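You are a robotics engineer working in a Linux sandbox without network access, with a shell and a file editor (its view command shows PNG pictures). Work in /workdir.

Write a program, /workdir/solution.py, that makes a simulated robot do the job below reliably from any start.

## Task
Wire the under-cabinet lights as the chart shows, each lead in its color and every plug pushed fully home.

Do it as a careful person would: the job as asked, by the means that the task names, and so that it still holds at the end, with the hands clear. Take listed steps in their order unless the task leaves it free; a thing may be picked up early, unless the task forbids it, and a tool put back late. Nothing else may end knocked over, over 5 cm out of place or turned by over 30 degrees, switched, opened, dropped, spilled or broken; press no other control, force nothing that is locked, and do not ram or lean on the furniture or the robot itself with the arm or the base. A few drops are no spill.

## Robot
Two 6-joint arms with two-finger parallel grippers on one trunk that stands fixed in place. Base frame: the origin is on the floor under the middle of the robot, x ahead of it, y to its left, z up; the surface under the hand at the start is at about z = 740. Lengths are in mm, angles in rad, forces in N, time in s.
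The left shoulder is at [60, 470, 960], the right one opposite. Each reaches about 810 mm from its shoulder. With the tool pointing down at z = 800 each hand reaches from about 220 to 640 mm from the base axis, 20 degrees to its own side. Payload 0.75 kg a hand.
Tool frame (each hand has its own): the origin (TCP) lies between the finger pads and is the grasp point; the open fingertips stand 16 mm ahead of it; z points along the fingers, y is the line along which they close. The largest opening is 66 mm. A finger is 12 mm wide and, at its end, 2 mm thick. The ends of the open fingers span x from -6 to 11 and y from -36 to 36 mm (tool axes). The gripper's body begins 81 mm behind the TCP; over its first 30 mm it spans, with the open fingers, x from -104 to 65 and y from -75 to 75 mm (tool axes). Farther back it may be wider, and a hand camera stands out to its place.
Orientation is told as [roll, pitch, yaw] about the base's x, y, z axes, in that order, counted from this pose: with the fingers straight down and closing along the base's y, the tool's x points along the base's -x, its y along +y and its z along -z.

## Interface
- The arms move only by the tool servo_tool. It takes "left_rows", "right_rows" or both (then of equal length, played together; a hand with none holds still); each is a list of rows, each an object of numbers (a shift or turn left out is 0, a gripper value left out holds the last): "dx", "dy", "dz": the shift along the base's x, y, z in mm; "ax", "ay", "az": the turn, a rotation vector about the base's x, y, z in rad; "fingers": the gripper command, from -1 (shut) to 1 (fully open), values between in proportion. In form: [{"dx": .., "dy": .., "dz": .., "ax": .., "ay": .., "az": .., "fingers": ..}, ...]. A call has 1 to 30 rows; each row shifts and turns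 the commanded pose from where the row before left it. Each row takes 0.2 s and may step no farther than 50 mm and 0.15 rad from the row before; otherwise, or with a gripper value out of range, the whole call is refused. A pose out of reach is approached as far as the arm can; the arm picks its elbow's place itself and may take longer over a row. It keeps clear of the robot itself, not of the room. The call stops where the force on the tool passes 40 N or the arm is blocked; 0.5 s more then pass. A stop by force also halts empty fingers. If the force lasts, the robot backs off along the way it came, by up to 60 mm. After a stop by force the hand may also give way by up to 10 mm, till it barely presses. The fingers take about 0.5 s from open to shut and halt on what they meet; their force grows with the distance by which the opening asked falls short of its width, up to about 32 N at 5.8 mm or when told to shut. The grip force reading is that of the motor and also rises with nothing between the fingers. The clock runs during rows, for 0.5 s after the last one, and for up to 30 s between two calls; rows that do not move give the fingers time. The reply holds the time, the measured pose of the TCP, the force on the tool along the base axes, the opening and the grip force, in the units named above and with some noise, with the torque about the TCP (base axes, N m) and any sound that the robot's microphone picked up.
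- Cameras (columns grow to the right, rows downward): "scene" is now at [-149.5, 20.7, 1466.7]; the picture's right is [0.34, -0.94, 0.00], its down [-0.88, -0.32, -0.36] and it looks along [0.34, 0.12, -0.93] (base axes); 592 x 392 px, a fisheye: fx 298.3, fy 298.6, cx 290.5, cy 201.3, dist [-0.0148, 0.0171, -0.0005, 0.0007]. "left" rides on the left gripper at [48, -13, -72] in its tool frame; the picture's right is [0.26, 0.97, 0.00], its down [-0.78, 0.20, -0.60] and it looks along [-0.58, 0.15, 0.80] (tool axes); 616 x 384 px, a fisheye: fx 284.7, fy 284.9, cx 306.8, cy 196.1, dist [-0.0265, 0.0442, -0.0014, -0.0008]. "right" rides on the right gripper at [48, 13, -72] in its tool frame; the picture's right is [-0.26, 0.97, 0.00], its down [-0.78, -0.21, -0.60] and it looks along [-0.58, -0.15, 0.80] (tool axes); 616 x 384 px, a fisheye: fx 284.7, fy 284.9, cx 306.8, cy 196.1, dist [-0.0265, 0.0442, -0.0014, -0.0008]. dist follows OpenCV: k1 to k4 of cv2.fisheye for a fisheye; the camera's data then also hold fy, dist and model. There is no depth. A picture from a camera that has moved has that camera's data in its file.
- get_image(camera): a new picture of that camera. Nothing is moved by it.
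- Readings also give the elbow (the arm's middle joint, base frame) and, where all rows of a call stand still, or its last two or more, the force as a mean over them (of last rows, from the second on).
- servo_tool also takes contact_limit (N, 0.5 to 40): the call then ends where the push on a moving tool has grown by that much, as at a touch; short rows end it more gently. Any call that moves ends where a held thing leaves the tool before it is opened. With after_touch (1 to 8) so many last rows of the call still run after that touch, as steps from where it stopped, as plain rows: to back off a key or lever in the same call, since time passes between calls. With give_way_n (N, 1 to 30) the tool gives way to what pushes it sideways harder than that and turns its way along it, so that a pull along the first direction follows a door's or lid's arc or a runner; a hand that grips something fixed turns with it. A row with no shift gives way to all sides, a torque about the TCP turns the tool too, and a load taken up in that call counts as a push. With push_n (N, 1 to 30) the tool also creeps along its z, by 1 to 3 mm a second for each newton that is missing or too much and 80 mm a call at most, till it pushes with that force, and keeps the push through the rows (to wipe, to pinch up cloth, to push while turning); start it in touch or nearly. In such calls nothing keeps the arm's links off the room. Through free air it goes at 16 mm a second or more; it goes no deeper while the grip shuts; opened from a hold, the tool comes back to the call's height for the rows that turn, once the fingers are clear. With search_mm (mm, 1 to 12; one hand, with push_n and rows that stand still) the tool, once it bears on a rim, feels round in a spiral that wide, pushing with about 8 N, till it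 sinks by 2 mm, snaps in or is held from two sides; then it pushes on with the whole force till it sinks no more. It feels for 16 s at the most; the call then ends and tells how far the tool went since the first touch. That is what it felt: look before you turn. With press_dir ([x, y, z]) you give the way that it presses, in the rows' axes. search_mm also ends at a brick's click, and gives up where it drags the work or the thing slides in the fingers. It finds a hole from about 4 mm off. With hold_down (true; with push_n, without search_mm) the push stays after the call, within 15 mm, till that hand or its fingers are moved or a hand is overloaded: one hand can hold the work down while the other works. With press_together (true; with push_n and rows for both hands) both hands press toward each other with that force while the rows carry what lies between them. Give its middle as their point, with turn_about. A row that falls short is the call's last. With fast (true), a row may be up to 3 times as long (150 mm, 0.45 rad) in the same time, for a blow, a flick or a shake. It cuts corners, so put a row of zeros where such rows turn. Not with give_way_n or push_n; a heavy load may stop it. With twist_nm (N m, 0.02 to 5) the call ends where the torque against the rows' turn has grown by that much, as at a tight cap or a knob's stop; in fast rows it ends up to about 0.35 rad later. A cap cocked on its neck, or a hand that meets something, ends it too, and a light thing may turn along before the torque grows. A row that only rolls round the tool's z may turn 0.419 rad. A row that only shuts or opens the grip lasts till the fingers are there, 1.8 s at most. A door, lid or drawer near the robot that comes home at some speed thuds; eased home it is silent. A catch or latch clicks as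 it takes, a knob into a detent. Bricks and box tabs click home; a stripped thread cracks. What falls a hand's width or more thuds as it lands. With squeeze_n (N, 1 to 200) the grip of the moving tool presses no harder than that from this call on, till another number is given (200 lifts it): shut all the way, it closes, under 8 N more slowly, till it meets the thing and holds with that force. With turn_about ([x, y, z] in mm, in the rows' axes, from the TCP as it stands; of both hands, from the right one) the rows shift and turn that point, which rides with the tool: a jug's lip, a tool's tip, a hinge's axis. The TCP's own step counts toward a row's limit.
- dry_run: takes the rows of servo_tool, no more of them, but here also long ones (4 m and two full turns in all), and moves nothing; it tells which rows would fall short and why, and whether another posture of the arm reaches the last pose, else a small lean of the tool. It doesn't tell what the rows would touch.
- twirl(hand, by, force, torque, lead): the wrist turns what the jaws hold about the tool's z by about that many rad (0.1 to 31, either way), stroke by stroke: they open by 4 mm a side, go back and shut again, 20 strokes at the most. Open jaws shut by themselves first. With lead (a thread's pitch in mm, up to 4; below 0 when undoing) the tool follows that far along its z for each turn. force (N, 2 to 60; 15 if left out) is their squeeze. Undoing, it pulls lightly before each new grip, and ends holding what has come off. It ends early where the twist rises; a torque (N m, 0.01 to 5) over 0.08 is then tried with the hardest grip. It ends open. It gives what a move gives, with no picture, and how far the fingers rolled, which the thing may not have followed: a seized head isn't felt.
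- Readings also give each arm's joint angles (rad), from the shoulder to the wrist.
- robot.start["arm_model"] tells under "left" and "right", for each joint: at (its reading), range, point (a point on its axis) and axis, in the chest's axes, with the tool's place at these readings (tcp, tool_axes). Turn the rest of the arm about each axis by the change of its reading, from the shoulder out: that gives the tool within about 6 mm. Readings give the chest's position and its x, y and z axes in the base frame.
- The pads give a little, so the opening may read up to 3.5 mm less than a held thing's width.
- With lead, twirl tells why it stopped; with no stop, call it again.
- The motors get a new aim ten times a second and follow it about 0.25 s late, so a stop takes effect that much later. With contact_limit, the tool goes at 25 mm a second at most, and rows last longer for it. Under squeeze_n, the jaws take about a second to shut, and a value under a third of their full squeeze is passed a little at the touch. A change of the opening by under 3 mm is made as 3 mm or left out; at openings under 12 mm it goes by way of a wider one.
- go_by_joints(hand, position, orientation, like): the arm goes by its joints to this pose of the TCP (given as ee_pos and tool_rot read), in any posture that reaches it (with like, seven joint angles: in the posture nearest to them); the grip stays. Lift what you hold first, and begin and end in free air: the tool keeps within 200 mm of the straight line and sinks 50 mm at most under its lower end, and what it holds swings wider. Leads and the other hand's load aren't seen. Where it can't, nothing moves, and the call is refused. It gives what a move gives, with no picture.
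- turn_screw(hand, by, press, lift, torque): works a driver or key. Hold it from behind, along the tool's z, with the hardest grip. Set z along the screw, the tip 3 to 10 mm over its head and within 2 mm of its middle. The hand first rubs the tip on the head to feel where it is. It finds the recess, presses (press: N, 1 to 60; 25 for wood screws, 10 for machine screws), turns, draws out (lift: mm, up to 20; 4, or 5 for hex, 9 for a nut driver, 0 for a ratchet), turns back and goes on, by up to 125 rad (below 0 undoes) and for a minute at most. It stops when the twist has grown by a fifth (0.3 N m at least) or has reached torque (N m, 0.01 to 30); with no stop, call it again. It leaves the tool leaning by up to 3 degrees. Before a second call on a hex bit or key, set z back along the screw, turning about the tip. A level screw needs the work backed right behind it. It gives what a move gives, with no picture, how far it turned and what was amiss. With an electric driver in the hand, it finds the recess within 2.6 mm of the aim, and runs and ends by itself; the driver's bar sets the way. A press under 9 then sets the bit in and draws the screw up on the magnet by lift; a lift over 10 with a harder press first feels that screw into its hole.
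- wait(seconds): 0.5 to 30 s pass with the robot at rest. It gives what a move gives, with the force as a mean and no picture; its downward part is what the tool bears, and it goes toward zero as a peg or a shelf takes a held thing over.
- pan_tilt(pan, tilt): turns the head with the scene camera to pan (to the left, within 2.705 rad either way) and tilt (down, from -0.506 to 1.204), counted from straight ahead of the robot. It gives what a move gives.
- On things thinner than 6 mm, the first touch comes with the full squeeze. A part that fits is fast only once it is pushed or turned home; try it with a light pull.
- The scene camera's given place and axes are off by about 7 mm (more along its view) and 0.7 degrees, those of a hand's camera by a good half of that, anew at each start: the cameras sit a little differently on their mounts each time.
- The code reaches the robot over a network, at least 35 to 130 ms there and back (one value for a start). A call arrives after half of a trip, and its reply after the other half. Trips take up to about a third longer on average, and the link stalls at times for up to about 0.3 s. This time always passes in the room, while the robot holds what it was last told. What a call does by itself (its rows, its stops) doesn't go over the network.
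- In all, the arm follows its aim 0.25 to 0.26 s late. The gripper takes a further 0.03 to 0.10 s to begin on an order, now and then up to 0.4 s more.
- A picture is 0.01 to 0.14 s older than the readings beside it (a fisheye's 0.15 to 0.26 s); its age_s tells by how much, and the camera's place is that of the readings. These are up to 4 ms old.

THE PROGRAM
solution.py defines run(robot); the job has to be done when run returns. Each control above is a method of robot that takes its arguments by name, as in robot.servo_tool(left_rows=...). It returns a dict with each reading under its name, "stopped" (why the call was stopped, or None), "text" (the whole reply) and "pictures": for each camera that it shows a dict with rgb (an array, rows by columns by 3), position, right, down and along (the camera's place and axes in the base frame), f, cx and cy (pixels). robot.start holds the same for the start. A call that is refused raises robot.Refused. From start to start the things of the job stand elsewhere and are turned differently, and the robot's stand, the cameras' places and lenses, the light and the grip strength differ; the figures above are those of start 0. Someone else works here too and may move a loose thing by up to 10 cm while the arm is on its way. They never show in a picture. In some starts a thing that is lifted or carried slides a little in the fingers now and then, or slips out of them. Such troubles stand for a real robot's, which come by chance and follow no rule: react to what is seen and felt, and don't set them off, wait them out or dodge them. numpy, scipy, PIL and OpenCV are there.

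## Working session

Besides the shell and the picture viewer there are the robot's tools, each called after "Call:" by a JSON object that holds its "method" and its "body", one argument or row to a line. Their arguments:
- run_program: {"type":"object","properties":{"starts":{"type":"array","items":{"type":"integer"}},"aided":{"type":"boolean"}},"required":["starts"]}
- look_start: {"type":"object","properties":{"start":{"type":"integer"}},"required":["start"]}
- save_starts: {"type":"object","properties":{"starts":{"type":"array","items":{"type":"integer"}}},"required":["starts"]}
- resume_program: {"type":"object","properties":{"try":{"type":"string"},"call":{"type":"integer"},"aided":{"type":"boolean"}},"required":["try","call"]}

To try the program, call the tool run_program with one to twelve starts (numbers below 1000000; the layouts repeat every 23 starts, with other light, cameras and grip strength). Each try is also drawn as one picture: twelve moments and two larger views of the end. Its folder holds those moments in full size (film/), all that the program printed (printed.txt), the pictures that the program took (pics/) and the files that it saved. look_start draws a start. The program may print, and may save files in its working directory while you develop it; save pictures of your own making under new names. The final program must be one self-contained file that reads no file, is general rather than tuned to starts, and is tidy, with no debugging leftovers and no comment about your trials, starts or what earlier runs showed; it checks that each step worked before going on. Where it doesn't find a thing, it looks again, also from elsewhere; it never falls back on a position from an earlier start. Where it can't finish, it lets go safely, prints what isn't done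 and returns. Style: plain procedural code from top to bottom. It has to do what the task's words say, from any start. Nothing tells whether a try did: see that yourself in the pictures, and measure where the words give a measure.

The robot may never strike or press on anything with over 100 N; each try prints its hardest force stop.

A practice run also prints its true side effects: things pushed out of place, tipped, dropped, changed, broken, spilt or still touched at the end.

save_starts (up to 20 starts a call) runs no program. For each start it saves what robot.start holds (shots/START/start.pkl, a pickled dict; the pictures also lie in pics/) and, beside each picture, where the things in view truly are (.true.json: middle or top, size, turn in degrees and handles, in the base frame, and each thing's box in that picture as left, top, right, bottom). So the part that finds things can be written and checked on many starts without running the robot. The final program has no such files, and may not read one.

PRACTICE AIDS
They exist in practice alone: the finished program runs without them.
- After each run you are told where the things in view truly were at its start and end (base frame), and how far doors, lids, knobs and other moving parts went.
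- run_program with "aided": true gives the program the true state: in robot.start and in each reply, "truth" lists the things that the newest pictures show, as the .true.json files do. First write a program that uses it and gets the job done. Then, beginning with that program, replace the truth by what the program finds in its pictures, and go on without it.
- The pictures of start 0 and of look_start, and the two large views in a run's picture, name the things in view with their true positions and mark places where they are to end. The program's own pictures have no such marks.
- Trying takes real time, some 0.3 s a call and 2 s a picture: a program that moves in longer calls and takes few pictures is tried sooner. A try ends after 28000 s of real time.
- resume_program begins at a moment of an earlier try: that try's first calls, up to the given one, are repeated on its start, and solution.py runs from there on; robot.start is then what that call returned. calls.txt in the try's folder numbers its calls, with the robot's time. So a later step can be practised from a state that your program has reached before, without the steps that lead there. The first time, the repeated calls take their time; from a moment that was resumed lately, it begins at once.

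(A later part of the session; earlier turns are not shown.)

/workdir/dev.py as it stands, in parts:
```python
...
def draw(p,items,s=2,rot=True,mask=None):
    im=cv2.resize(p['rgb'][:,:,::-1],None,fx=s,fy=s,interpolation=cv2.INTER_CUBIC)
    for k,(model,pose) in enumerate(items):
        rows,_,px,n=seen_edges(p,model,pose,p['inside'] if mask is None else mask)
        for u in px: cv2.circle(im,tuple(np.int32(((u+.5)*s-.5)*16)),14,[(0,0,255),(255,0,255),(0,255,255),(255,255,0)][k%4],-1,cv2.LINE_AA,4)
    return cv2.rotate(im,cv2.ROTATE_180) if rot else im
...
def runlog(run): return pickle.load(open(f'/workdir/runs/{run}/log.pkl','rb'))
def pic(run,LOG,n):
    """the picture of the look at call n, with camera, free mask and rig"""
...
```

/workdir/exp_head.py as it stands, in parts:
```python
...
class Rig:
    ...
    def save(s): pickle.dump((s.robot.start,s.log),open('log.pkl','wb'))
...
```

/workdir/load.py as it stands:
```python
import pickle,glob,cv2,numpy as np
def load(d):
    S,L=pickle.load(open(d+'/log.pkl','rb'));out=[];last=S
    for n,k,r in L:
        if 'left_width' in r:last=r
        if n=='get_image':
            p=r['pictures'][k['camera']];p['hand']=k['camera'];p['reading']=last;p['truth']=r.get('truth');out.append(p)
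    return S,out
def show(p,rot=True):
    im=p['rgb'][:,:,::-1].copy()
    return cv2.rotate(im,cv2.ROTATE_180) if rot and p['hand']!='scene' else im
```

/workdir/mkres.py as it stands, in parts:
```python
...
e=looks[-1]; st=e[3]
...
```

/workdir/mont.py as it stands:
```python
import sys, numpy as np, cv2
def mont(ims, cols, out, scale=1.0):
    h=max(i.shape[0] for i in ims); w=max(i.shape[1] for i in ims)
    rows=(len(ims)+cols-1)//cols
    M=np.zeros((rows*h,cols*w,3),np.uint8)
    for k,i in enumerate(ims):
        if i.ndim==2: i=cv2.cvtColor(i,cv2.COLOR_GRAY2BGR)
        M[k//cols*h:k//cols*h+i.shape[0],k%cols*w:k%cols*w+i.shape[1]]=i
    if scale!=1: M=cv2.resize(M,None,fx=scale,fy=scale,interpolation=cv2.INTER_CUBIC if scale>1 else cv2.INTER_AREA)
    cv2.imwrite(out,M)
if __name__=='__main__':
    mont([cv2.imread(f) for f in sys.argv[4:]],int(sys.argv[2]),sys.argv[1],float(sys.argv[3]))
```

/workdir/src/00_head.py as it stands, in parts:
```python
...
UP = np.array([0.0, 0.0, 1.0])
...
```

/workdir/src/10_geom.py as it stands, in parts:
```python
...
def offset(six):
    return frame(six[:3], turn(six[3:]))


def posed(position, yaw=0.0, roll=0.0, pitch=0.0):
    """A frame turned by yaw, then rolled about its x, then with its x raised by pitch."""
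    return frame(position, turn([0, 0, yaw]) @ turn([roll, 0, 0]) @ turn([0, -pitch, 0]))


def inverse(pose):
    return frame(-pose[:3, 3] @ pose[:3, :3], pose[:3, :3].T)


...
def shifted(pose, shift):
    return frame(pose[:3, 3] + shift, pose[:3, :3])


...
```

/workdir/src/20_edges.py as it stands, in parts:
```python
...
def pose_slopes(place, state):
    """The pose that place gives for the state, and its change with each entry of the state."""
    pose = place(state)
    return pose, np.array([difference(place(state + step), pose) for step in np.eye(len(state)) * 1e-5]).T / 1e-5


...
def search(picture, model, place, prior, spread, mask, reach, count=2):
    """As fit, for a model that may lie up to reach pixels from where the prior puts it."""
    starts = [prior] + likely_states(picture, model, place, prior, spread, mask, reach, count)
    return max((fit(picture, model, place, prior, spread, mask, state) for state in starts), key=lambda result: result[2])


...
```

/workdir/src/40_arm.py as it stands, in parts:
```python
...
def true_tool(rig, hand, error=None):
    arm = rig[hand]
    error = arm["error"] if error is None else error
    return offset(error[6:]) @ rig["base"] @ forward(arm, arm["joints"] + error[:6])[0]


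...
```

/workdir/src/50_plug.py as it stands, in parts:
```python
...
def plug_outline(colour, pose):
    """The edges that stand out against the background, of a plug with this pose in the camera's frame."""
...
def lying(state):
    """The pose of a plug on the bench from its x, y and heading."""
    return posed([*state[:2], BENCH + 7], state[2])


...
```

View /workdir/v/a.png

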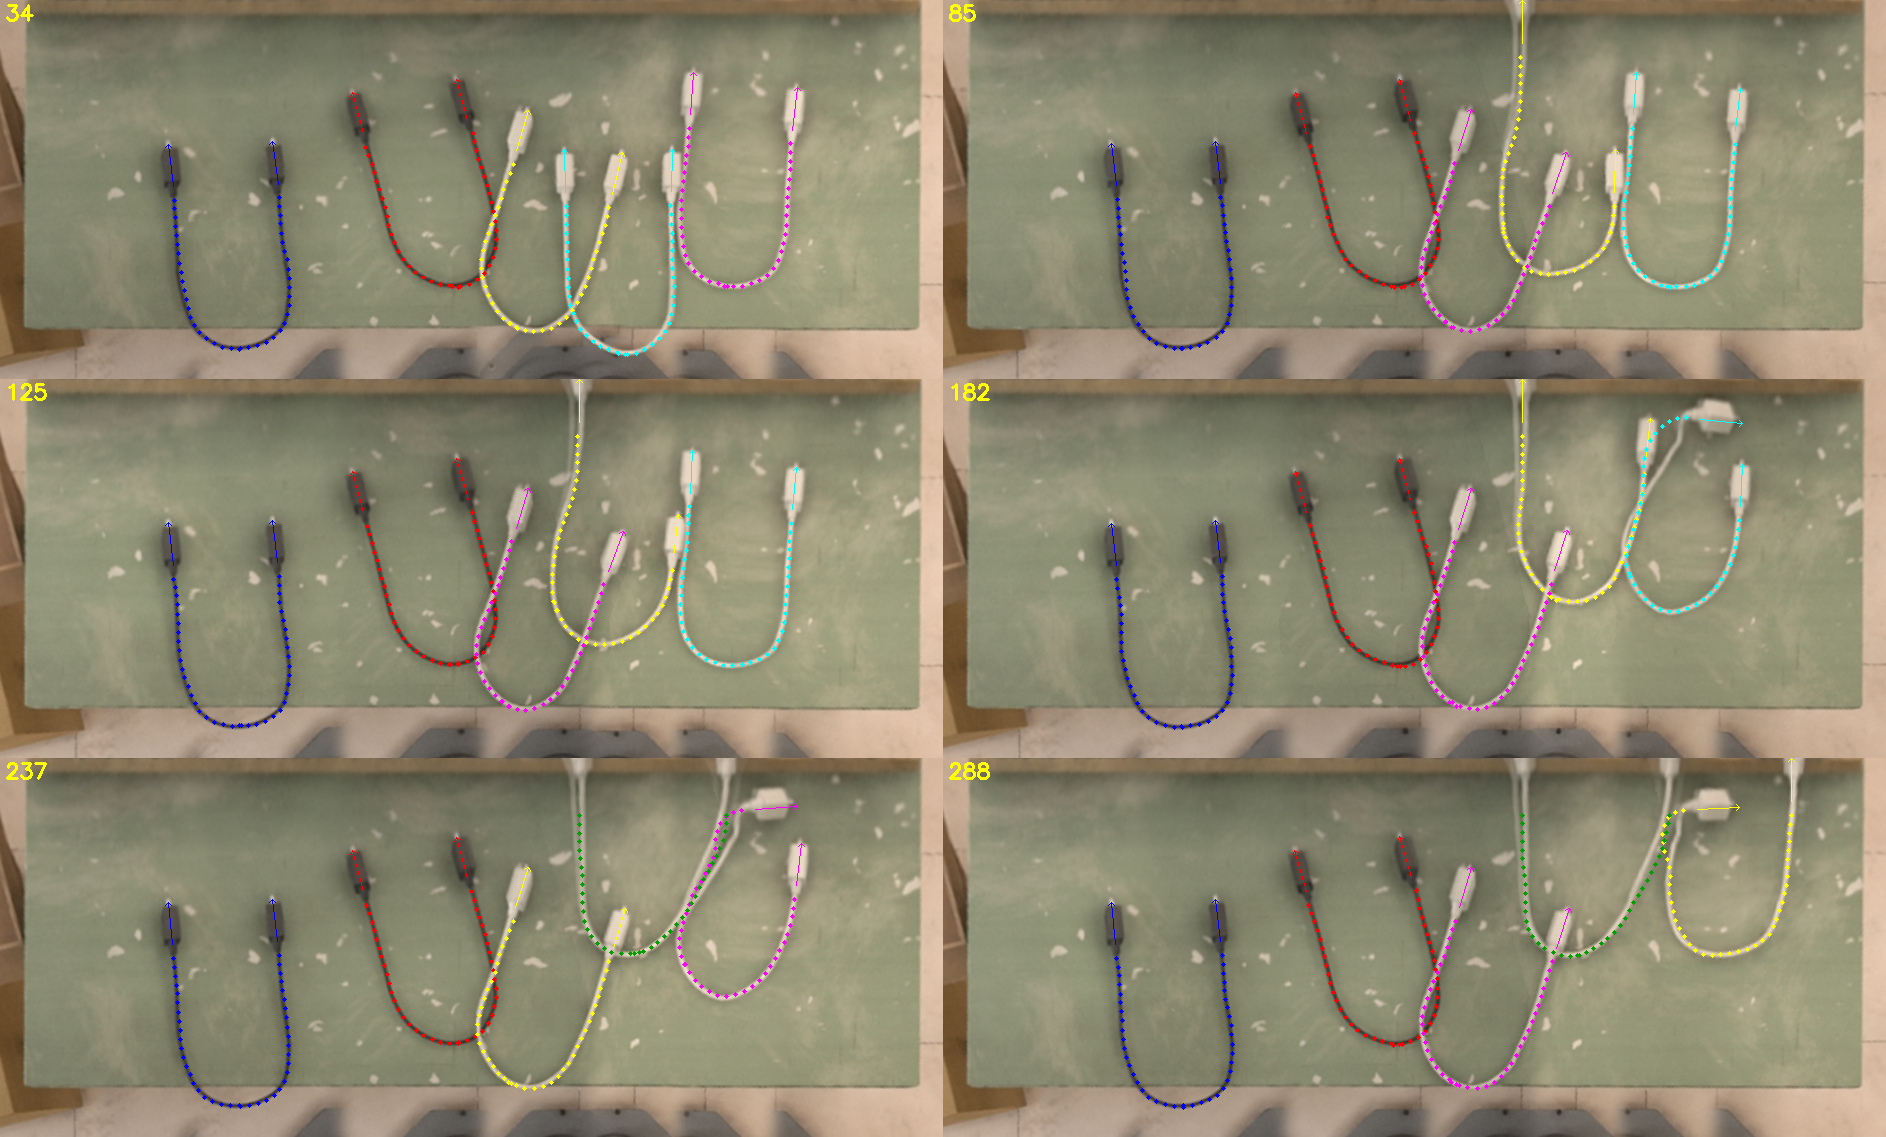

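```bash
cd /workdir
cp -r src src_bak_020; python3 sm.py 019 020 | awk '/^==/{r=$2} /RELAY|FAIL|NOWAY| c(9|[1-9][0-9]) /{print r, $0}' | grep -v "sp3 \[ -35" | sed 's/runs\///' | cut -c1-170
```

```text
019_start10 80 L5 spIN [-120.   56.] r c11 p20 a9 n RELAY[-110.   20.]
019_start15 338 L5 sp1 [-62. -57.] l c20 p20 a-5 n back25 | 2.4 3.9 5.3* 8.9^ 9.9^ OK
019_start16 297 L5 sp2 [-90.  60.] r c3 p26 a-20 RELAY[-90. -40.] back40
019_start16 436 L5 sp3 [-144.  -95.] r c1 p20 a3 shut13.3 |! -7.7 e[-8.1  2.4 -4.3] |! -7.5 e[-7.7  3.9 -4.9] |! -3.5 e[-3.6  1.7 -2.5] | -0.3 0.2 e[ 0.   1.1 -0.2] FAIL
019_start17 193 L5 sp2 [-55. -52.] l c9 p26 a-5 n | 3.1 4.4 5.5* 9.9^ 10.6^ OK
019_start18 182 L5 li1 [-90.  71.] l c8 p20 a-40 RELAY[-90. 120.] shut2.2 back57
019_start19 127 L5 li1 [-116.   60.] l c15 p20 a-40 n RELAY[-90. 100.] sight(131 23 0.49 z-0) sight(134 21 0.42 z-0) shut2.0 back40
019_start19 308 L5 sp2 [-41.  27.] r c17 p20 n down[-0.7 -2.2 -1.6] | 1.7 3.3 6.8* 9.0^ 9.3^ OK
019_start22 212 L5 li1 [-48.  31.] l c11 p20 a-40 n RELAY[-90. 100.] shut2.1
019_start22 352 L5 sp2 [-123.   29.] r c5 p14 a9 RELAY[-130.  -20.]
019_start22 602 L5 diIN [-81. 209.] l c5 p20 a-30 RELAY[-90. 260.] shut2.0 back44
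019_start5 464 L5 drOUT [-141.  377.] l c0 p20 sight(471 23 0.47 z-0) FAIL
020_start1060 144 L5 li1 [-91.  61.] l c36 p20 back33 | 3.0 5.3* 9.0 10.1^ OK
020_start1060 192 L5 sp1 [-137.  -16.] r c18 p20 a3 n SLID(204 -2.6 4 0.81>0.35) | 2.2 3.3 4.6 6.2^ 6.5v* 9.0 9.6^ OK
020_start1060 402 L5 sp3 [ -72. -154.] r c36 p20 back33 | 2.9 4.1 5.2 8.2^* 8.6v 10.6^ OK
020_start1084 219 L5 m0.34 li2 [-102.  -89.] r c5 p20 a-40 RELAY[ -90. -160.] shut2.1 back39
020_start1084 368 L5 sp1 [-91. -45.] l c10 p26 a-40 n RELAY[-90.   0.] shut2.3 back58
020_start1084 526 L5 spIN [-44. 157.] l c11 p26 a-5 n | 3.7 5.4 6.1* 9.9^ 10.4^ OK
020_start1108 428 L5 sp3 [ -49. -147.] r c31 p20 a-5 n SLID(441 -4.8 -0 0.76>0.00) FAIL
020_start1108 466 L5 sp3 [ -64. -143.] r c30 p8 a9 n RELAY[ -90. -100.] down[-1.1 -0.3 -2.4]
020_start1132 383 L5 spIN [-144.  121.] l c4 p26 a-5 back25 SLID(396 -2.1 -0 0.74>0.26) held(399 0.14) FAIL NOT(420) NOT(420) NOT(423)
020_start1132 423 L5 spIN [-135.  120.] l c9 p8 a-5 sight(430 45 0.87 z2) down[ 2.5 -2.   1.1] back30 | 2.0 3.4 5.2* 10.1^ 10.1^ OK
020_start1278 85 L5 li2 [-144. -114.] r c25 p20 a3 n held(97 0.12) FAIL
020_start1278 125 L5 li2 [-131. -118.] r c36 p26 a-5 n shut14.4 back24 | 1.3 e[ 1.3 -1.1 -1.5] SLID(157 -1.3 -2 0.79>0.30) FAIL
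020_start1278 182 L5 li2 [ -48. -143.] r c35 p20 back33 | 3.8 7.0* 9.9 10.7^ OK
020_start1278 573 L5 sp1 [-137.  -74.] l c3 p20 a3 held(586 0.04) FAIL
```

```bash
cd /workdir && python3 bv.py 019_start15 338 019_start19 308 020_start1060 144 192 402 020_start1108 428 019_start16 436 020_start1132 383 >/dev/null
```

```text
(no output)
```

View /workdir/v/a.png

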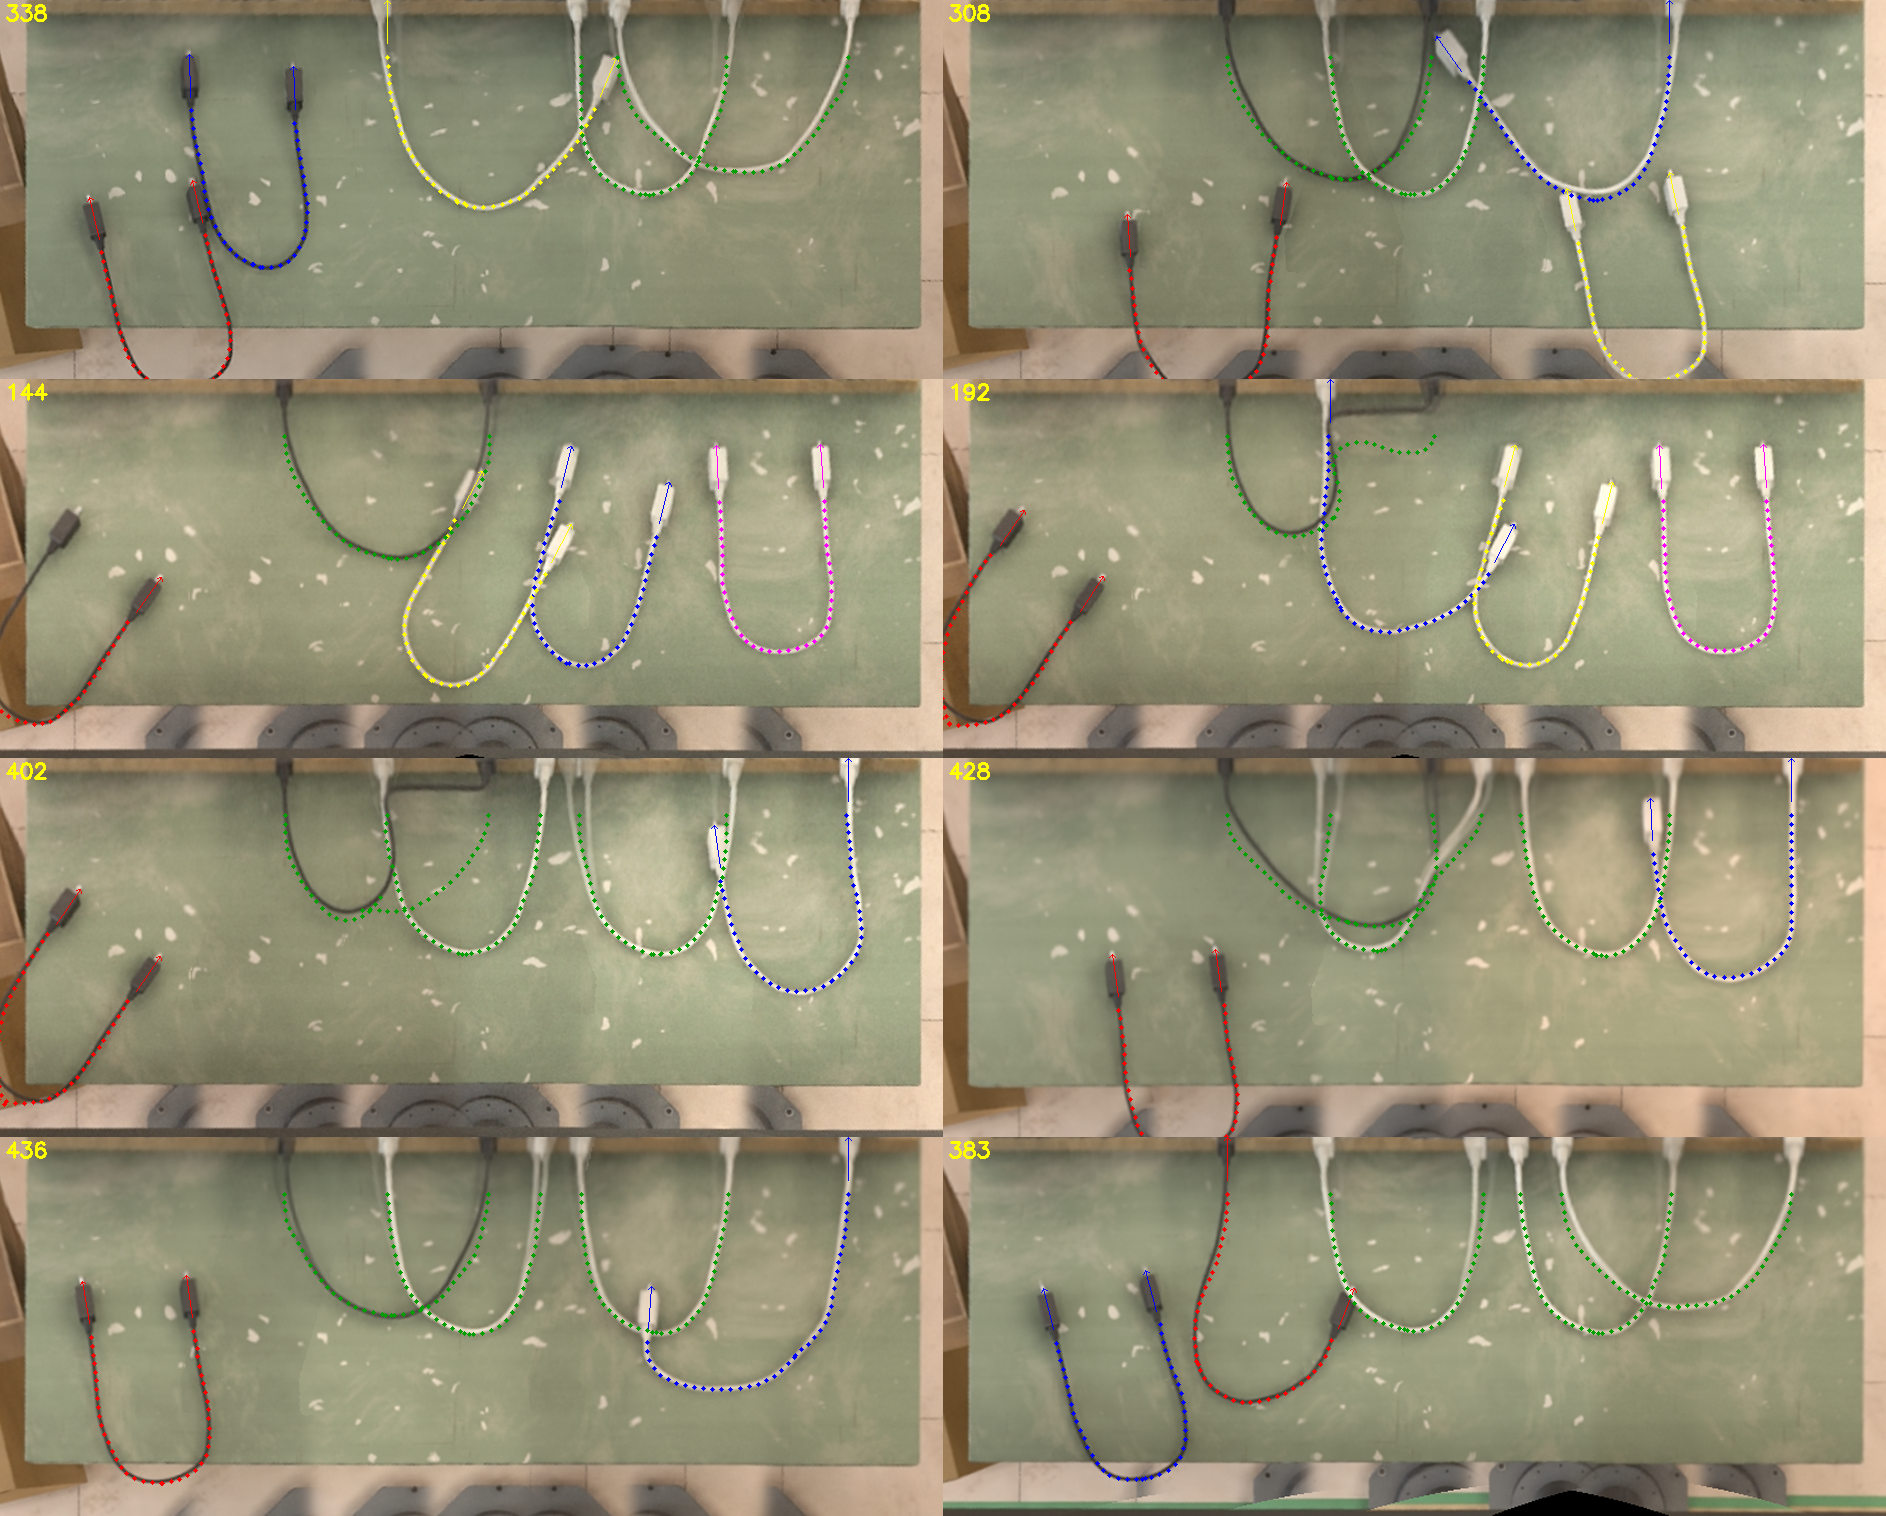

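```bash
cd /workdir && python3 - <<'EOF'
import pickle,glob,numpy as np
for run in sorted(glob.glob('runs/019*')+glob.glob('runs/020*')):
    S,LOG=pickle.load(open(run+'/log.pkl','rb'))
    print(run[5:],*[e[2][0]+'%.1f'%e[3] for e in LOG if e[0]=='shut'])
EOF
cat mkres.py
```

```text
019_start10 l12.9 r12.9 r12.9 r12.9 l12.9 r12.9 r12.9 r12.9 r12.9 l12.9 l12.9
019_start12 r12.8 r12.8 l12.8 l12.8 r12.8 r12.8 l12.8 l13.0 l12.8 l12.8
019_start14 l12.9 r12.8 r12.8 r12.8 l12.8 l12.8 r12.8 r12.8 l12.8 l12.8
019_start15 r12.8 r12.8 r12.8 l12.8 l12.8 l13.0 l12.8 l12.8 l12.8 l12.8
019_start16 l12.9 r12.9 l12.9 l12.9 r12.9 r12.9 r12.9 r12.9 r13.3 r12.9 l12.9 l12.9
019_start17 r12.9 r12.9 r12.9 l12.9 l12.9 l12.9 l12.9 l12.9 l12.9 l12.9
019_start18 l13.0 l13.0 r13.0 l2.2 l13.0 r13.0 r13.0 r13.0 r13.0 l13.0 l13.0
019_start19 l12.8 l12.8 l2.0 l12.8 r12.8 r12.8 r12.8 r12.8 r12.8 l12.8 l12.8
019_start20 l13.0 r13.0 l13.0 l13.0 r13.0 r13.0 r13.0 r13.0 l13.0 l13.0
019_start21 r12.8 r12.8 r12.8 r12.8 l12.8 l12.8 l12.8 l12.8 l12.8 l12.8
019_start22 l13.0 l13.0 r13.0 l2.1 l13.0 r13.0 r13.1 r13.0 r13.0 r13.0 l13.0 l2.0 l13.0
019_start5 r13.0 r13.0 l13.0 r13.0 l13.0 l13.0 l13.0 l13.0 l13.0 l13.0 l13.0
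020_start1012 l12.9 r12.9 l12.9 l12.9 r12.9 r12.9 r12.9 r12.9 l12.9 l12.9 r13.0
020_start1036 r13.0 r13.0 l13.0 l13.0 r13.0 r13.0 l13.0 l13.0 l13.0 l13.0
020_start1060 l12.8 l12.8 l12.8 r13.0 r12.8 r12.8 r12.8 r12.8 l12.8 l12.8
020_start1084 r12.9 r12.9 l12.9 r2.1 r12.9 l12.9 l2.3 l12.9 l12.9 l12.9 l12.9 l12.9
020_start1108 l12.9 l12.9 l12.9 l12.9 r12.9 r12.9 r12.9 r12.9 r12.9 r12.9 l12.9 l12.9
020_start1132 r12.7 r12.7 l12.7 r12.7 l12.7 l12.7 l12.7 l13.0 l13.0 l12.7 l12.7
020_start1156 r13.0 r13.0 r13.0 r13.0 l13.0 l13.0 l13.0 l13.0 l13.0 l13.0
020_start1180 l12.9 l12.9 l12.9 r12.9 r12.9 r12.9 r12.9 r12.9 l12.9 l12.9
020_start1204 l12.9 r12.9 l12.9 l12.9 r12.9 r12.9 r12.9 r12.9 l12.9 l12.9
020_start1228 l12.8 l12.8 r12.8 r12.8 r12.8 r12.8 r12.8 r12.8 l12.8 l12.8
020_start1253 r12.8 r12.8 l12.8 r12.8 l12.8 l12.8 l13.0 l12.8 l12.8 l12.8
020_start1278 l12.9 r12.9 r14.4 r12.9 r12.9 l12.9 l12.9 l12.9 l12.9 l12.9 l12.9 l12.9
"""mkres.py RUN CALL EXPFILE: solution.py that goes on from the look at that call"""
import sys,pickle,base64,glob
run,call,exp=sys.argv[1],int(sys.argv[2]),sys.argv[3]
start,LOG=pickle.load(open(f'runs/{run}/log.pkl','rb'))
looks=[e for e in LOG if e[0]=='look' and e[1]==call]
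e=looks[-1]; st=e[3]
if e[5]: st[e[2]]['error']=e[4]
extra={k:[x for x in LOG if x[0]==k and x[1]<=call][-1:] for k in ('held','plan','sight')}
blob=base64.b64encode(pickle.dumps((st,extra,e[2]))).decode()
src=''.join(open(f).read() for f in sorted(glob.glob('src/*.py')))
dbg=open('dbg.py').read()
open('solution.py','w').write(src+'\nimport base64,pickle\nST,EXTRA,HAND=pickle.loads(base64.b64decode("%s"))\n'%blob+open(exp).read()+dbg)
```

```bash
cd /workdir && cat > t27.py <<'EOF'
from dev import *
import sys
run='020_start1278';S,LOG=runlog(run);ims=[]
for n in (291,317,369,1006):
    p,rig=pic(run,LOG,n);plug=[e for e in LOG if e[0]=='bench' and e[1]<n][-1][3]
    plug=[l for l in plug if l['socket']][0]['ends'][1];view=inverse(p['camera']);res=[];t=time.time()
    for yaw,roll in itertools.product((-0.4,0,0.4),(-0.52,0,0.52)):
        prior=shifted(plug,2*UP)@posed([0,0,0],yaw,roll)
        state,_,found,share=search(p,plug_outline('white',view@prior),lambda s:view@prior@offset(s),np.zeros(6),np.diag([4,4,2.5,.2,.1,.12])**2,p['free'],22,3)
        q=prior@offset(state);res.append((share,found,q,yaw,roll))
    res.sort(key=lambda r:-r[0]);print(n,time.time()-t)
    for r in res[:4]: print('  %.2f %.0f'%r[:2],r[2][:3,3],np.degrees([np.arctan2(r[2][1,0],r[2][0,0]),np.arctan2(r[2][2,1],r[2][2,2]),np.arcsin(r[2][2,0])]),r[3:])
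    q=res[0][2];im=draw(p,[(plug_outline('white',view@q),view@q)],4);ims.append(im[760:1260,1000:1600])
mont(ims,4,'v/a.png',.75)
EOF
python3 t27.py
```

```text
291 0.24553656578063965
  0.91 40 [ -41.64 -202.58  -20.83] [-64.37   2.93 -21.31] (0.4, 0.52)
  0.69 35 [ -42.54 -200.59  -20.  ] [-59.04   2.1  -15.02] (0.4, 0)
  0.38 8 [ -38.49 -200.43  -22.71] [-86.6  -15.56  -6.37] (0, 0)
  0.36 19 [ -43.64 -198.33  -19.39] [-55.34 -63.01  -2.89] (0.4, -0.52)
317 0.22251081466674805
  0.91 40 [ -41.78 -202.75  -20.21] [-63.75   3.59 -21.07] (0.4, 0.52)
  0.67 33 [ -42.8  -201.1   -19.95] [-58.53   1.51 -13.7 ] (0.4, 0)
  0.54 13 [ -42.2  -204.22  -21.  ] [-63.35 -10.88 -18.19] (0.4, -0.52)
  0.32 16 [ -39.03 -200.04  -22.13] [-82.87 -14.02  -2.92] (0, 0)
369 0.2252047061920166
  1.00 43 [ -41.58 -203.06  -20.41] [-63.33   4.32 -20.51] (0.4, 0.52)
  0.92 49 [ -41.54 -202.88  -20.14] [-63.55   2.15 -21.2 ] (0.4, 0)
  0.91 47 [ -41.48 -202.6   -19.79] [-63.97   1.56 -21.64] (0, 0)
  0.47 24 [ -41.32 -201.44  -17.98] [-58.82 -58.94 -11.64] (0.4, -0.52)
1006 0.20504045486450195
  0.95 41 [ -40.97 -201.38  -21.04] [-62.38   6.57 -19.28] (0.4, 0.52)
  0.91 48 [ -40.86 -200.82  -20.27] [-63.08   3.29 -20.54] (0.4, 0)
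  0.51 26 [ -40.69 -200.39  -19.11] [-57.66 -56.81  -9.54] (0.4, -0.52)
  0.35 9 [ -38.11 -199.67  -23.13] [-83.7  -16.53  -1.48] (0, 0)
```

View /workdir/v/a.png

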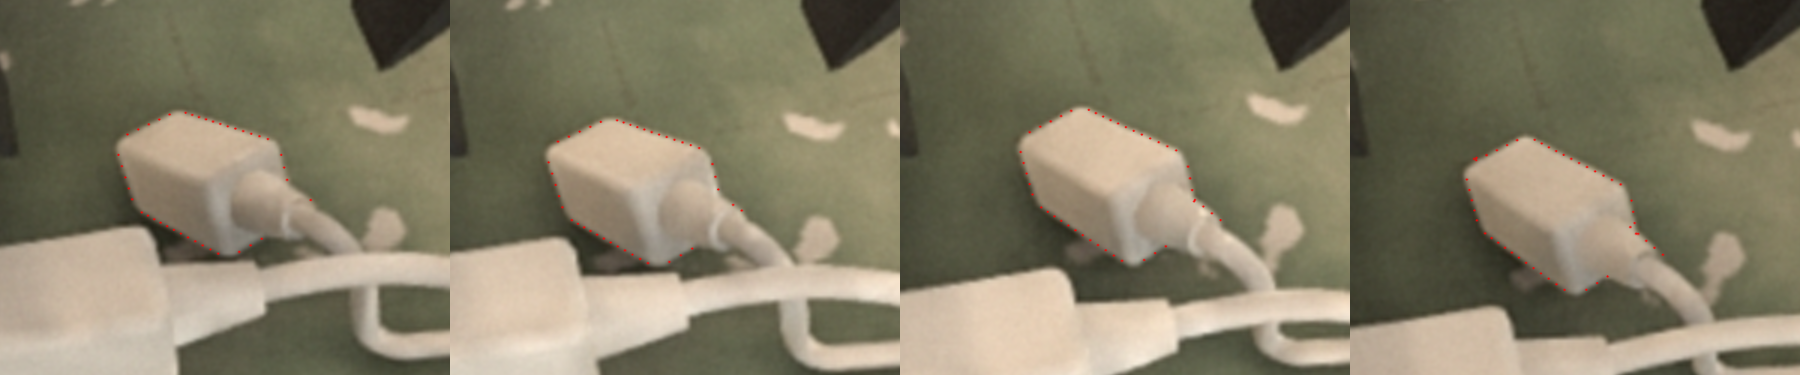

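```bash
cd /workdir && cat > t28.py <<'EOF'
from dev import *
import sys
from multiprocessing import Pool
def deg(q): return np.degrees([np.arctan2(q[1,0],q[0,0]),np.arctan2(q[2,1],q[2,2]),np.arcsin(q[2,0])]).round()
def one(run):
    S,LOG=runlog(run);out=[]
    for e in LOG:
        if e[0]!='sight' or e[6]>=0.62 or (run.endswith('1278') and e[1]>400): continue
        p,rig=pic(run,LOG,e[1]);plug=e[3];colour=e[7];view=inverse(p['camera']);res=[]
        flat=lying([*plug[:2,3],np.arctan2(plug[1,0],plug[0,0])])
        for yaw,roll,pitch in itertools.product((-0.6,-0.3,0,0.3,0.6),(-0.5,0,0.5),(-0.3,0,0.3)):
            prior=flat@posed(UP*(5*abs(roll)+12*abs(pitch)),yaw,roll,pitch)
            state,_,found,share=search(p,plug_outline(colour,view@prior),lambda s:view@prior@offset(s),np.zeros(6),np.diag([4,4,2.5,.2,.1,.1])**2,p['free'],22,2)
            res.append((share,found,prior@offset(state)))
        a=max(res,key=lambda r:r[0]*r[1])
        out.append('%s %d %s was %.2f %.0f %s %s now %.2f %.0f %s %s'%(run,e[1],colour[0],e[6],e[5],plug[:3,3].round(),deg(plug),a[0],a[1],(a[2]-plug)[:3,3].round(1),deg(a[2])))
    return out
runs=[os.path.basename(r) for r in sorted(glob.glob('runs/019*')+glob.glob('runs/020*'))]
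with Pool(8) as P:
    for o in P.map(one,runs): 
        for l in o: print(l)
EOF
OMP_NUM_THREADS=1 python3 t28.py
```

```text
019_start10 86 b was 0.61 29 [-120.   57.  -25.] [-17.   0.  -0.] now 0.71 35 [ 1.6 -1.4 -1.6] [-17.  -7.  -2.]
019_start10 529 b was 0.45 23 [-137.  396.  -25.] [41.  0.  0.] now 0.73 30 [ 1.8  2.6 -3.2] [40.  3. -0.]
019_start10 532 b was 0.45 21 [-138.  396.  -25.] [42.  0.  0.] now 0.76 38 [ 2.1  3.8 -3.6] [41.  7.  4.]
019_start12 411 b was 0.60 29 [-144.   56.  -25.] [13.  1. -0.] now 0.79 38 [ 0.5  0.5 -0.5] [13.  5.  1.]
019_start14 528 b was 0.59 29 [-118.  394.  -25.] [33.  1. -0.] now 0.79 51 [ 1.8  1.2 -3.3] [34.  1. 16.]
019_start15 540 b was 0.61 30 [-179.  386.  -25.] [65.  1. -0.] now 0.71 48 [ 0.3  0.7 -2.2] [65.  2. 15.]
019_start16 648 b was 0.50 25 [-135.  393.  -25.] [39.  1. -0.] now 0.75 29 [ 1.8  1.  -2. ] [39.  5.  1.]
019_start19 131 w was 0.49 23 [-116.   60.  -25.] [-29.   0.   0.] now 0.79 33 [-6.7  2.9 -1.6] [-15.  11. -12.]
019_start19 134 w was 0.42 21 [-121.   62.  -25.] [-25.  -1.  -0.] now 0.80 32 [ 0.1  0.2 -0.2] [-14.   5.   1.]
019_start20 213 b was 0.58 28 [-99. 152. -25.] [ 3.  1. -0.] now 0.73 35 [ 0.8  0.  -0.5] [ 3.  4. -2.]
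019_start20 476 b was 0.47 22 [-52. 318. -25.] [ 0.  1. -0.] now 0.81 39 [ 2.2  0.1 -1.9] [ 1.  4. -0.]
019_start21 512 b was 0.59 29 [-114.  169.  -25.] [-43.   0.  -0.] now 0.78 40 [0.1 0.3 0.2] [-42.   7.  -1.]
019_start22 107 b was 0.60 29 [-153.  203.  -25.] [47.  0.  0.] now 0.65 41 [ 0.3  0.2 -1.7] [47.  1. 16.]
019_start22 110 b was 0.60 29 [-154.  204.  -25.] [48.  1. -0.] now 0.88 50 [ 1.9  2.  -2.7] [47.  3.  4.]
019_start5 471 b was 0.47 23 [-141.  377.  -25.] [41.  1. -0.] now 0.90 47 [ 2.1  2.1 -3.1] [41.  5.  5.]
019_start5 508 b was 0.59 29 [-142.  380.  -25.] [49.  1. -0.] now 0.76 29 [ 1.4  1.1 -2. ] [47.  6.  3.]
020_start1012 521 b was 0.54 26 [-185.  403.  -25.] [66.  1. -0.] now 0.76 27 [ 1.4  1.3 -1.7] [64.  6.  1.]
020_start1060 86 b was 0.53 26 [-83. 242. -25.] [49.  1. -0.] now 0.90 51 [ 1.9  2.  -2.8] [48.  3.  3.]
020_start1060 543 b was 0.55 26 [-129.  418.  -25.] [49.  1. -0.] now 0.85 41 [ 1.9  1.9 -2.6] [48.  5.  3.]
020_start1132 528 b was 0.52 26 [-142.  376.  -25.] [41.  0. -0.] now 0.72 49 [ 2.   1.7 -2.7] [40.  1. -1.]
020_start1132 531 b was 0.51 24 [-142.  375.  -25.] [40.  0.  0.] now 0.94 52 [ 2.4  3.6 -4. ] [40.  3.  4.]
020_start1180 494 b was 0.57 28 [-148.  377.  -25.] [45.  1.  0.] now 0.90 52 [ 2.5  2.6 -3.3] [44.  3.  4.]
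020_start1204 520 b was 0.54 26 [-149.  363.  -25.] [42.  1. -0.] now 0.90 43 [ 2.1  2.1 -2.7] [41.  3.  3.]
020_start1228 516 b was 0.49 24 [-186.  391.  -25.] [65.  0.  0.] now 0.78 26 [ 0.1  0.5 -0.2] [66.  4. -2.]
020_start1228 519 b was 0.47 23 [-185.  392.  -25.] [65. -0. -0.] now 0.68 45 [ 1.   2.1 -2. ] [64.  0.  1.]
020_start1253 436 b was 0.61 31 [-125.  221.  -25.] [55.  1. -0.] now 0.73 34 [ 0.7  0.6 -0.8] [55.  5. -1.]
020_start1253 439 b was 0.59 28 [-125.  222.  -25.] [55.  1. -0.] now 0.74 37 [ 1.4  1.6 -2. ] [54.  7.  3.]
020_start1278 291 w was 0.38 8 [ -38. -201.  -23.] [-87. -16.  -6.] now 0.95 42 [-3.1 -0.8  3.3] [-65.   1. -23.]
020_start1278 317 w was 0.22 13 [ -37. -203.  -25.] [-90.  -0.   0.] now 0.95 42 [-4.8  0.8  5.1] [-64.   2. -22.]
020_start1278 343 w was 0.21 10 [ -39. -204.  -25.] [-81.  -0.  -0.] now 1.00 45 [-2.6  0.5  4.3] [-64.   2. -21.]
020_start1278 369 w was 0.21 11 [ -39. -204.  -25.] [-79.  -0.  -0.] now 0.93 48 [-2.5  0.7  4.4] [-63.   1. -20.]
020_start1278 395 w was 0.21 10 [ -37. -203.  -25.] [-90.  -0.   0.] now 0.95 42 [-4.7  1.1  4.8] [-64.   1. -21.]
```

```bash
cd /workdir && cat > t29.py <<'EOF'
from dev import *
import sys
from multiprocessing import Pool
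def one(run):
    S,LOG=runlog(run);out=[]
    for i,e in enumerate(LOG):
        if e[0]!='sight' or e[6]<.4: continue
        lk=[x for x in LOG[:i] if x[0]=='look'][-1]
        p,rig=pic(run,LOG,e[1]);plug=e[3];colour=e[7];view=inverse(p['camera']);h=p['hand']
        if plug[2,3]>-24: continue
        prior=lying([*plug[:2,3],np.arctan2(plug[1,0],plug[0,0])])
        state,_,found,share=search(p,plug_outline(colour,view@prior),lambda s:view@prior@offset(s),np.zeros(6),np.diag([3,3,2.5,.02,.004,.08])**2,p['free'],22,3)
        _,J=pose_slopes(lambda er:true_tool(rig,h,er)@rig[h]['mount'],rig[h]['error'])
        out.append((colour=='black',lk[5],lk[6],state[2],share,e[6],p['camera'][2,3]+25,plug[1,3],np.degrees(np.arctan2(plug[1,0],plug[0,0])),np.sqrt((J@rig[h]['spread']@J.T)[2,2])))
    return out
runs=[os.path.basename(r) for r in sorted(glob.glob('runs/019*')+glob.glob('runs/020*'))]
with Pool(8) as P: A=np.array(sum(P.map(one,runs),[]))
np.save('t29.npy',A)
for b in (0,1):
  for loc in (1,0):
    for lo,hi in ((0,95),(95,200)):
      m=(A[:,0]==b)&(A[:,1]==loc)&(A[:,6]>lo)&(A[:,6]<=hi)
      if m.any(): print('black' if b else 'white','located' if loc else 'not',lo,m.sum(),'dz %.1f sd %.1f'%(A[m,3].mean(),A[m,3].std()),np.percentile(A[m,3],[0,5,95,100]),'share %.2f was %.2f'%(A[m,4].mean(),A[m,5].mean()),'sigma %.1f'%A[m,9].mean())
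m=np.abs(A[:,3])>2;print(A[m].round(1))
EOF
OMP_NUM_THREADS=1 python3 t29.py
```

```text
white located 0 151 dz 0.0 sd 0.6 [-1.28 -0.9   1.02  2.66] share 0.91 was 0.91 sigma 1.4
white located 95 145 dz 0.3 sd 0.6 [-1.92 -0.62  1.29  1.81] share 0.88 was 0.88 sigma 3.0
white not 0 10 dz -0.0 sd 0.5 [-1.06 -0.83  0.47  0.51] share 0.93 was 0.93 sigma 1.7
white not 95 6 dz -0.1 sd 0.7 [-1.09 -0.98  0.62  0.62] share 0.85 was 0.83 sigma 2.6
black located 0 84 dz -1.6 sd 1.1 [-5.55 -4.58 -0.44  0.32] share 0.82 was 0.78 sigma 1.3
black located 95 88 dz -1.3 sd 0.7 [-3.16 -2.44 -0.1   1.02] share 0.85 was 0.82 sigma 2.6
black not 0 17 dz -2.4 sd 1.4 [-5.73 -5.23 -0.72 -0.7 ] share 0.74 was 0.63 sigma 1.6
black not 95 10 dz -2.8 sd 1.7 [-6.42 -5.99 -1.19 -0.97] share 0.67 was 0.60 sigma 2.2
[[  1.    1.   76.   -2.    0.9   0.9 108.8 139.8 -16.1   4. ]
 [  1.    1.  229.4  -2.7   0.8   0.7 103.9  56.7 -17.7   4.2]
 [  1.    1.   93.   -4.3   0.8   0.6  81.8  56.8 -17.1   1.5]
 [  1.    1.  241.3  -2.2   0.9   0.8 105.4  23.9 -43.    4.5]
 [  1.    1.  104.2  -2.9   0.9   0.6  82.1  24.4 -43.8   2.1]
 [  1.    0.    4.4  -5.5   0.5   0.4 115.5 395.9  40.6   2.7]
 [  1.    0.    6.7  -2.8   0.5   0.4  86.2 396.1  41.8   2.7]
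 [  1.    1.   33.3  -2.8   0.8   0.6  86.5  55.6  13.1   1.2]
 [  1.    1.   54.8  -2.1   0.8   0.7 114.7 376.6  34.4   1.9]
 [  1.    0.    4.2  -2.2   0.7   0.6 113.9 393.6  32.9   2.4]
 [  1.    0.    0.   -2.1   0.8   0.6  85.9 393.7  33.5   2.7]
 [  1.    1.  119.1  -4.6   0.8   0.7  82.3 271.2  53.5   0.9]
 [  1.    0.   19.5  -5.7   0.7   0.6  84.4 386.3  64.9   2.2]
 [  0.    1.   94.9   2.7   0.7   0.7  74.8  60.8  49.7   1.4]
 [  1.    1.   20.3  -2.5   0.6   0.5 115.7 393.5  39.1   2.4]
 [  1.    0.    7.   -2.2   0.7   0.6  88.2 392.8  40.4   1.3]
 [  1.    1.   68.8  -2.1   0.8   0.8  81.  293.9  13.8   0.8]
 [  1.    1.  139.   -2.1   0.8   0.7  78.6 178.8 -64.5   1.2]
 [  1.    1.   24.8  -2.8   0.7   0.6  77.7 152.4   2.9   1.1]
 [  1.    1.   69.4  -2.1   0.8   0.7 107.3 318.2   1.3   2.5]
 [  1.    1.   48.8  -2.6   0.7   0.5  79.9 318.3   0.5   0.8]
 [  1.    1.   25.   -2.4   0.9   0.8 107.4 406.9  15.2   2.4]
 [  1.    0.    5.3  -2.7   0.9   0.8  79.4 407.4  15.7   1.1]
 [  1.    1.   87.7  -2.6   0.7   0.6  82.7 253.7  11.4   0.8]
 [  1.    1.   70.9  -5.5   0.8   0.7  77.7 125.2   3.6   1.6]
 [  1.    1.   91.7  -3.    0.7   0.6 100.9 203.2  46.8   3.5]
 [  1.    1.  108.2  -4.7   0.7   0.6  78.5 204.2  47.6   1.3]
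 [  1.    0.   15.2  -2.1   0.7   0.6 115.3 376.4  41.3   1.7]
 [  1.    0.    4.3  -2.8   0.7   0.5  86.4 376.6  41.4   1.8]
 [  1.    0.    2.9  -6.4   0.7   0.6  95.2 380.1  49.1   2. ]
 [  1.    1.   21.1  -3.2   0.8   0.6 109.8 323.7  34.6   2.4]
 [  1.    1.   23.9  -2.    0.8   0.7  82.8 324.3  35.3   0.9]
 [  1.    0.    2.5  -5.1   0.6   0.5  81.9 402.9  65.6   2.2]
 [  1.    1.  126.2  -2.2   0.8   0.8  86.2 237.8  19.6   1.2]
 [  1.    1.   92.8  -2.    0.9   0.9  83.4 179.3 -27.4   1.4]
 [  1.    1.   80.1  -5.    0.5   0.5  83.7 242.1  48.6   1.8]
 [  1.    1.   59.   -3.7   0.8   0.6  83.9 418.2  48.6   1.2]
 [  1.    0.    1.8  -2.9   0.6   0.5 116.  375.6  40.7   1.7]
 [  1.    0.    1.   -3.5   0.7   0.5  89.5 374.5  40.1   1.8]
 [  1.    1.   31.6  -2.3   0.9   0.8 110.9 139.  -10.3   2.7]
 [  1.    1.   50.8  -2.6   0.7   0.7  85.5 138.5 -11.5   1.1]
 [  1.    0.   14.4  -2.2   0.7   0.7 111.2 377.2  44.    2.5]
 [  1.    0.    7.9  -2.4   0.7   0.6  83.9 377.2  45.    2.5]
 [  1.    0.    9.8  -2.4   0.8   0.5  82.2 362.7  41.8   1.3]
 [  1.    0.   13.5  -2.1   0.6   0.5 105.8 391.1  64.9   2.8]
 [  1.    1.   27.5  -4.9   0.7   0.6  86.3 221.7  55.3   1.1]
 [  1.    1.   79.3  -2.1   0.9   0.7  95.7 368.6 -16.3   1.1]
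 [  1.    1.  132.8  -2.5   0.9   0.7  97.  283.6 -15.9   1.1]]
```

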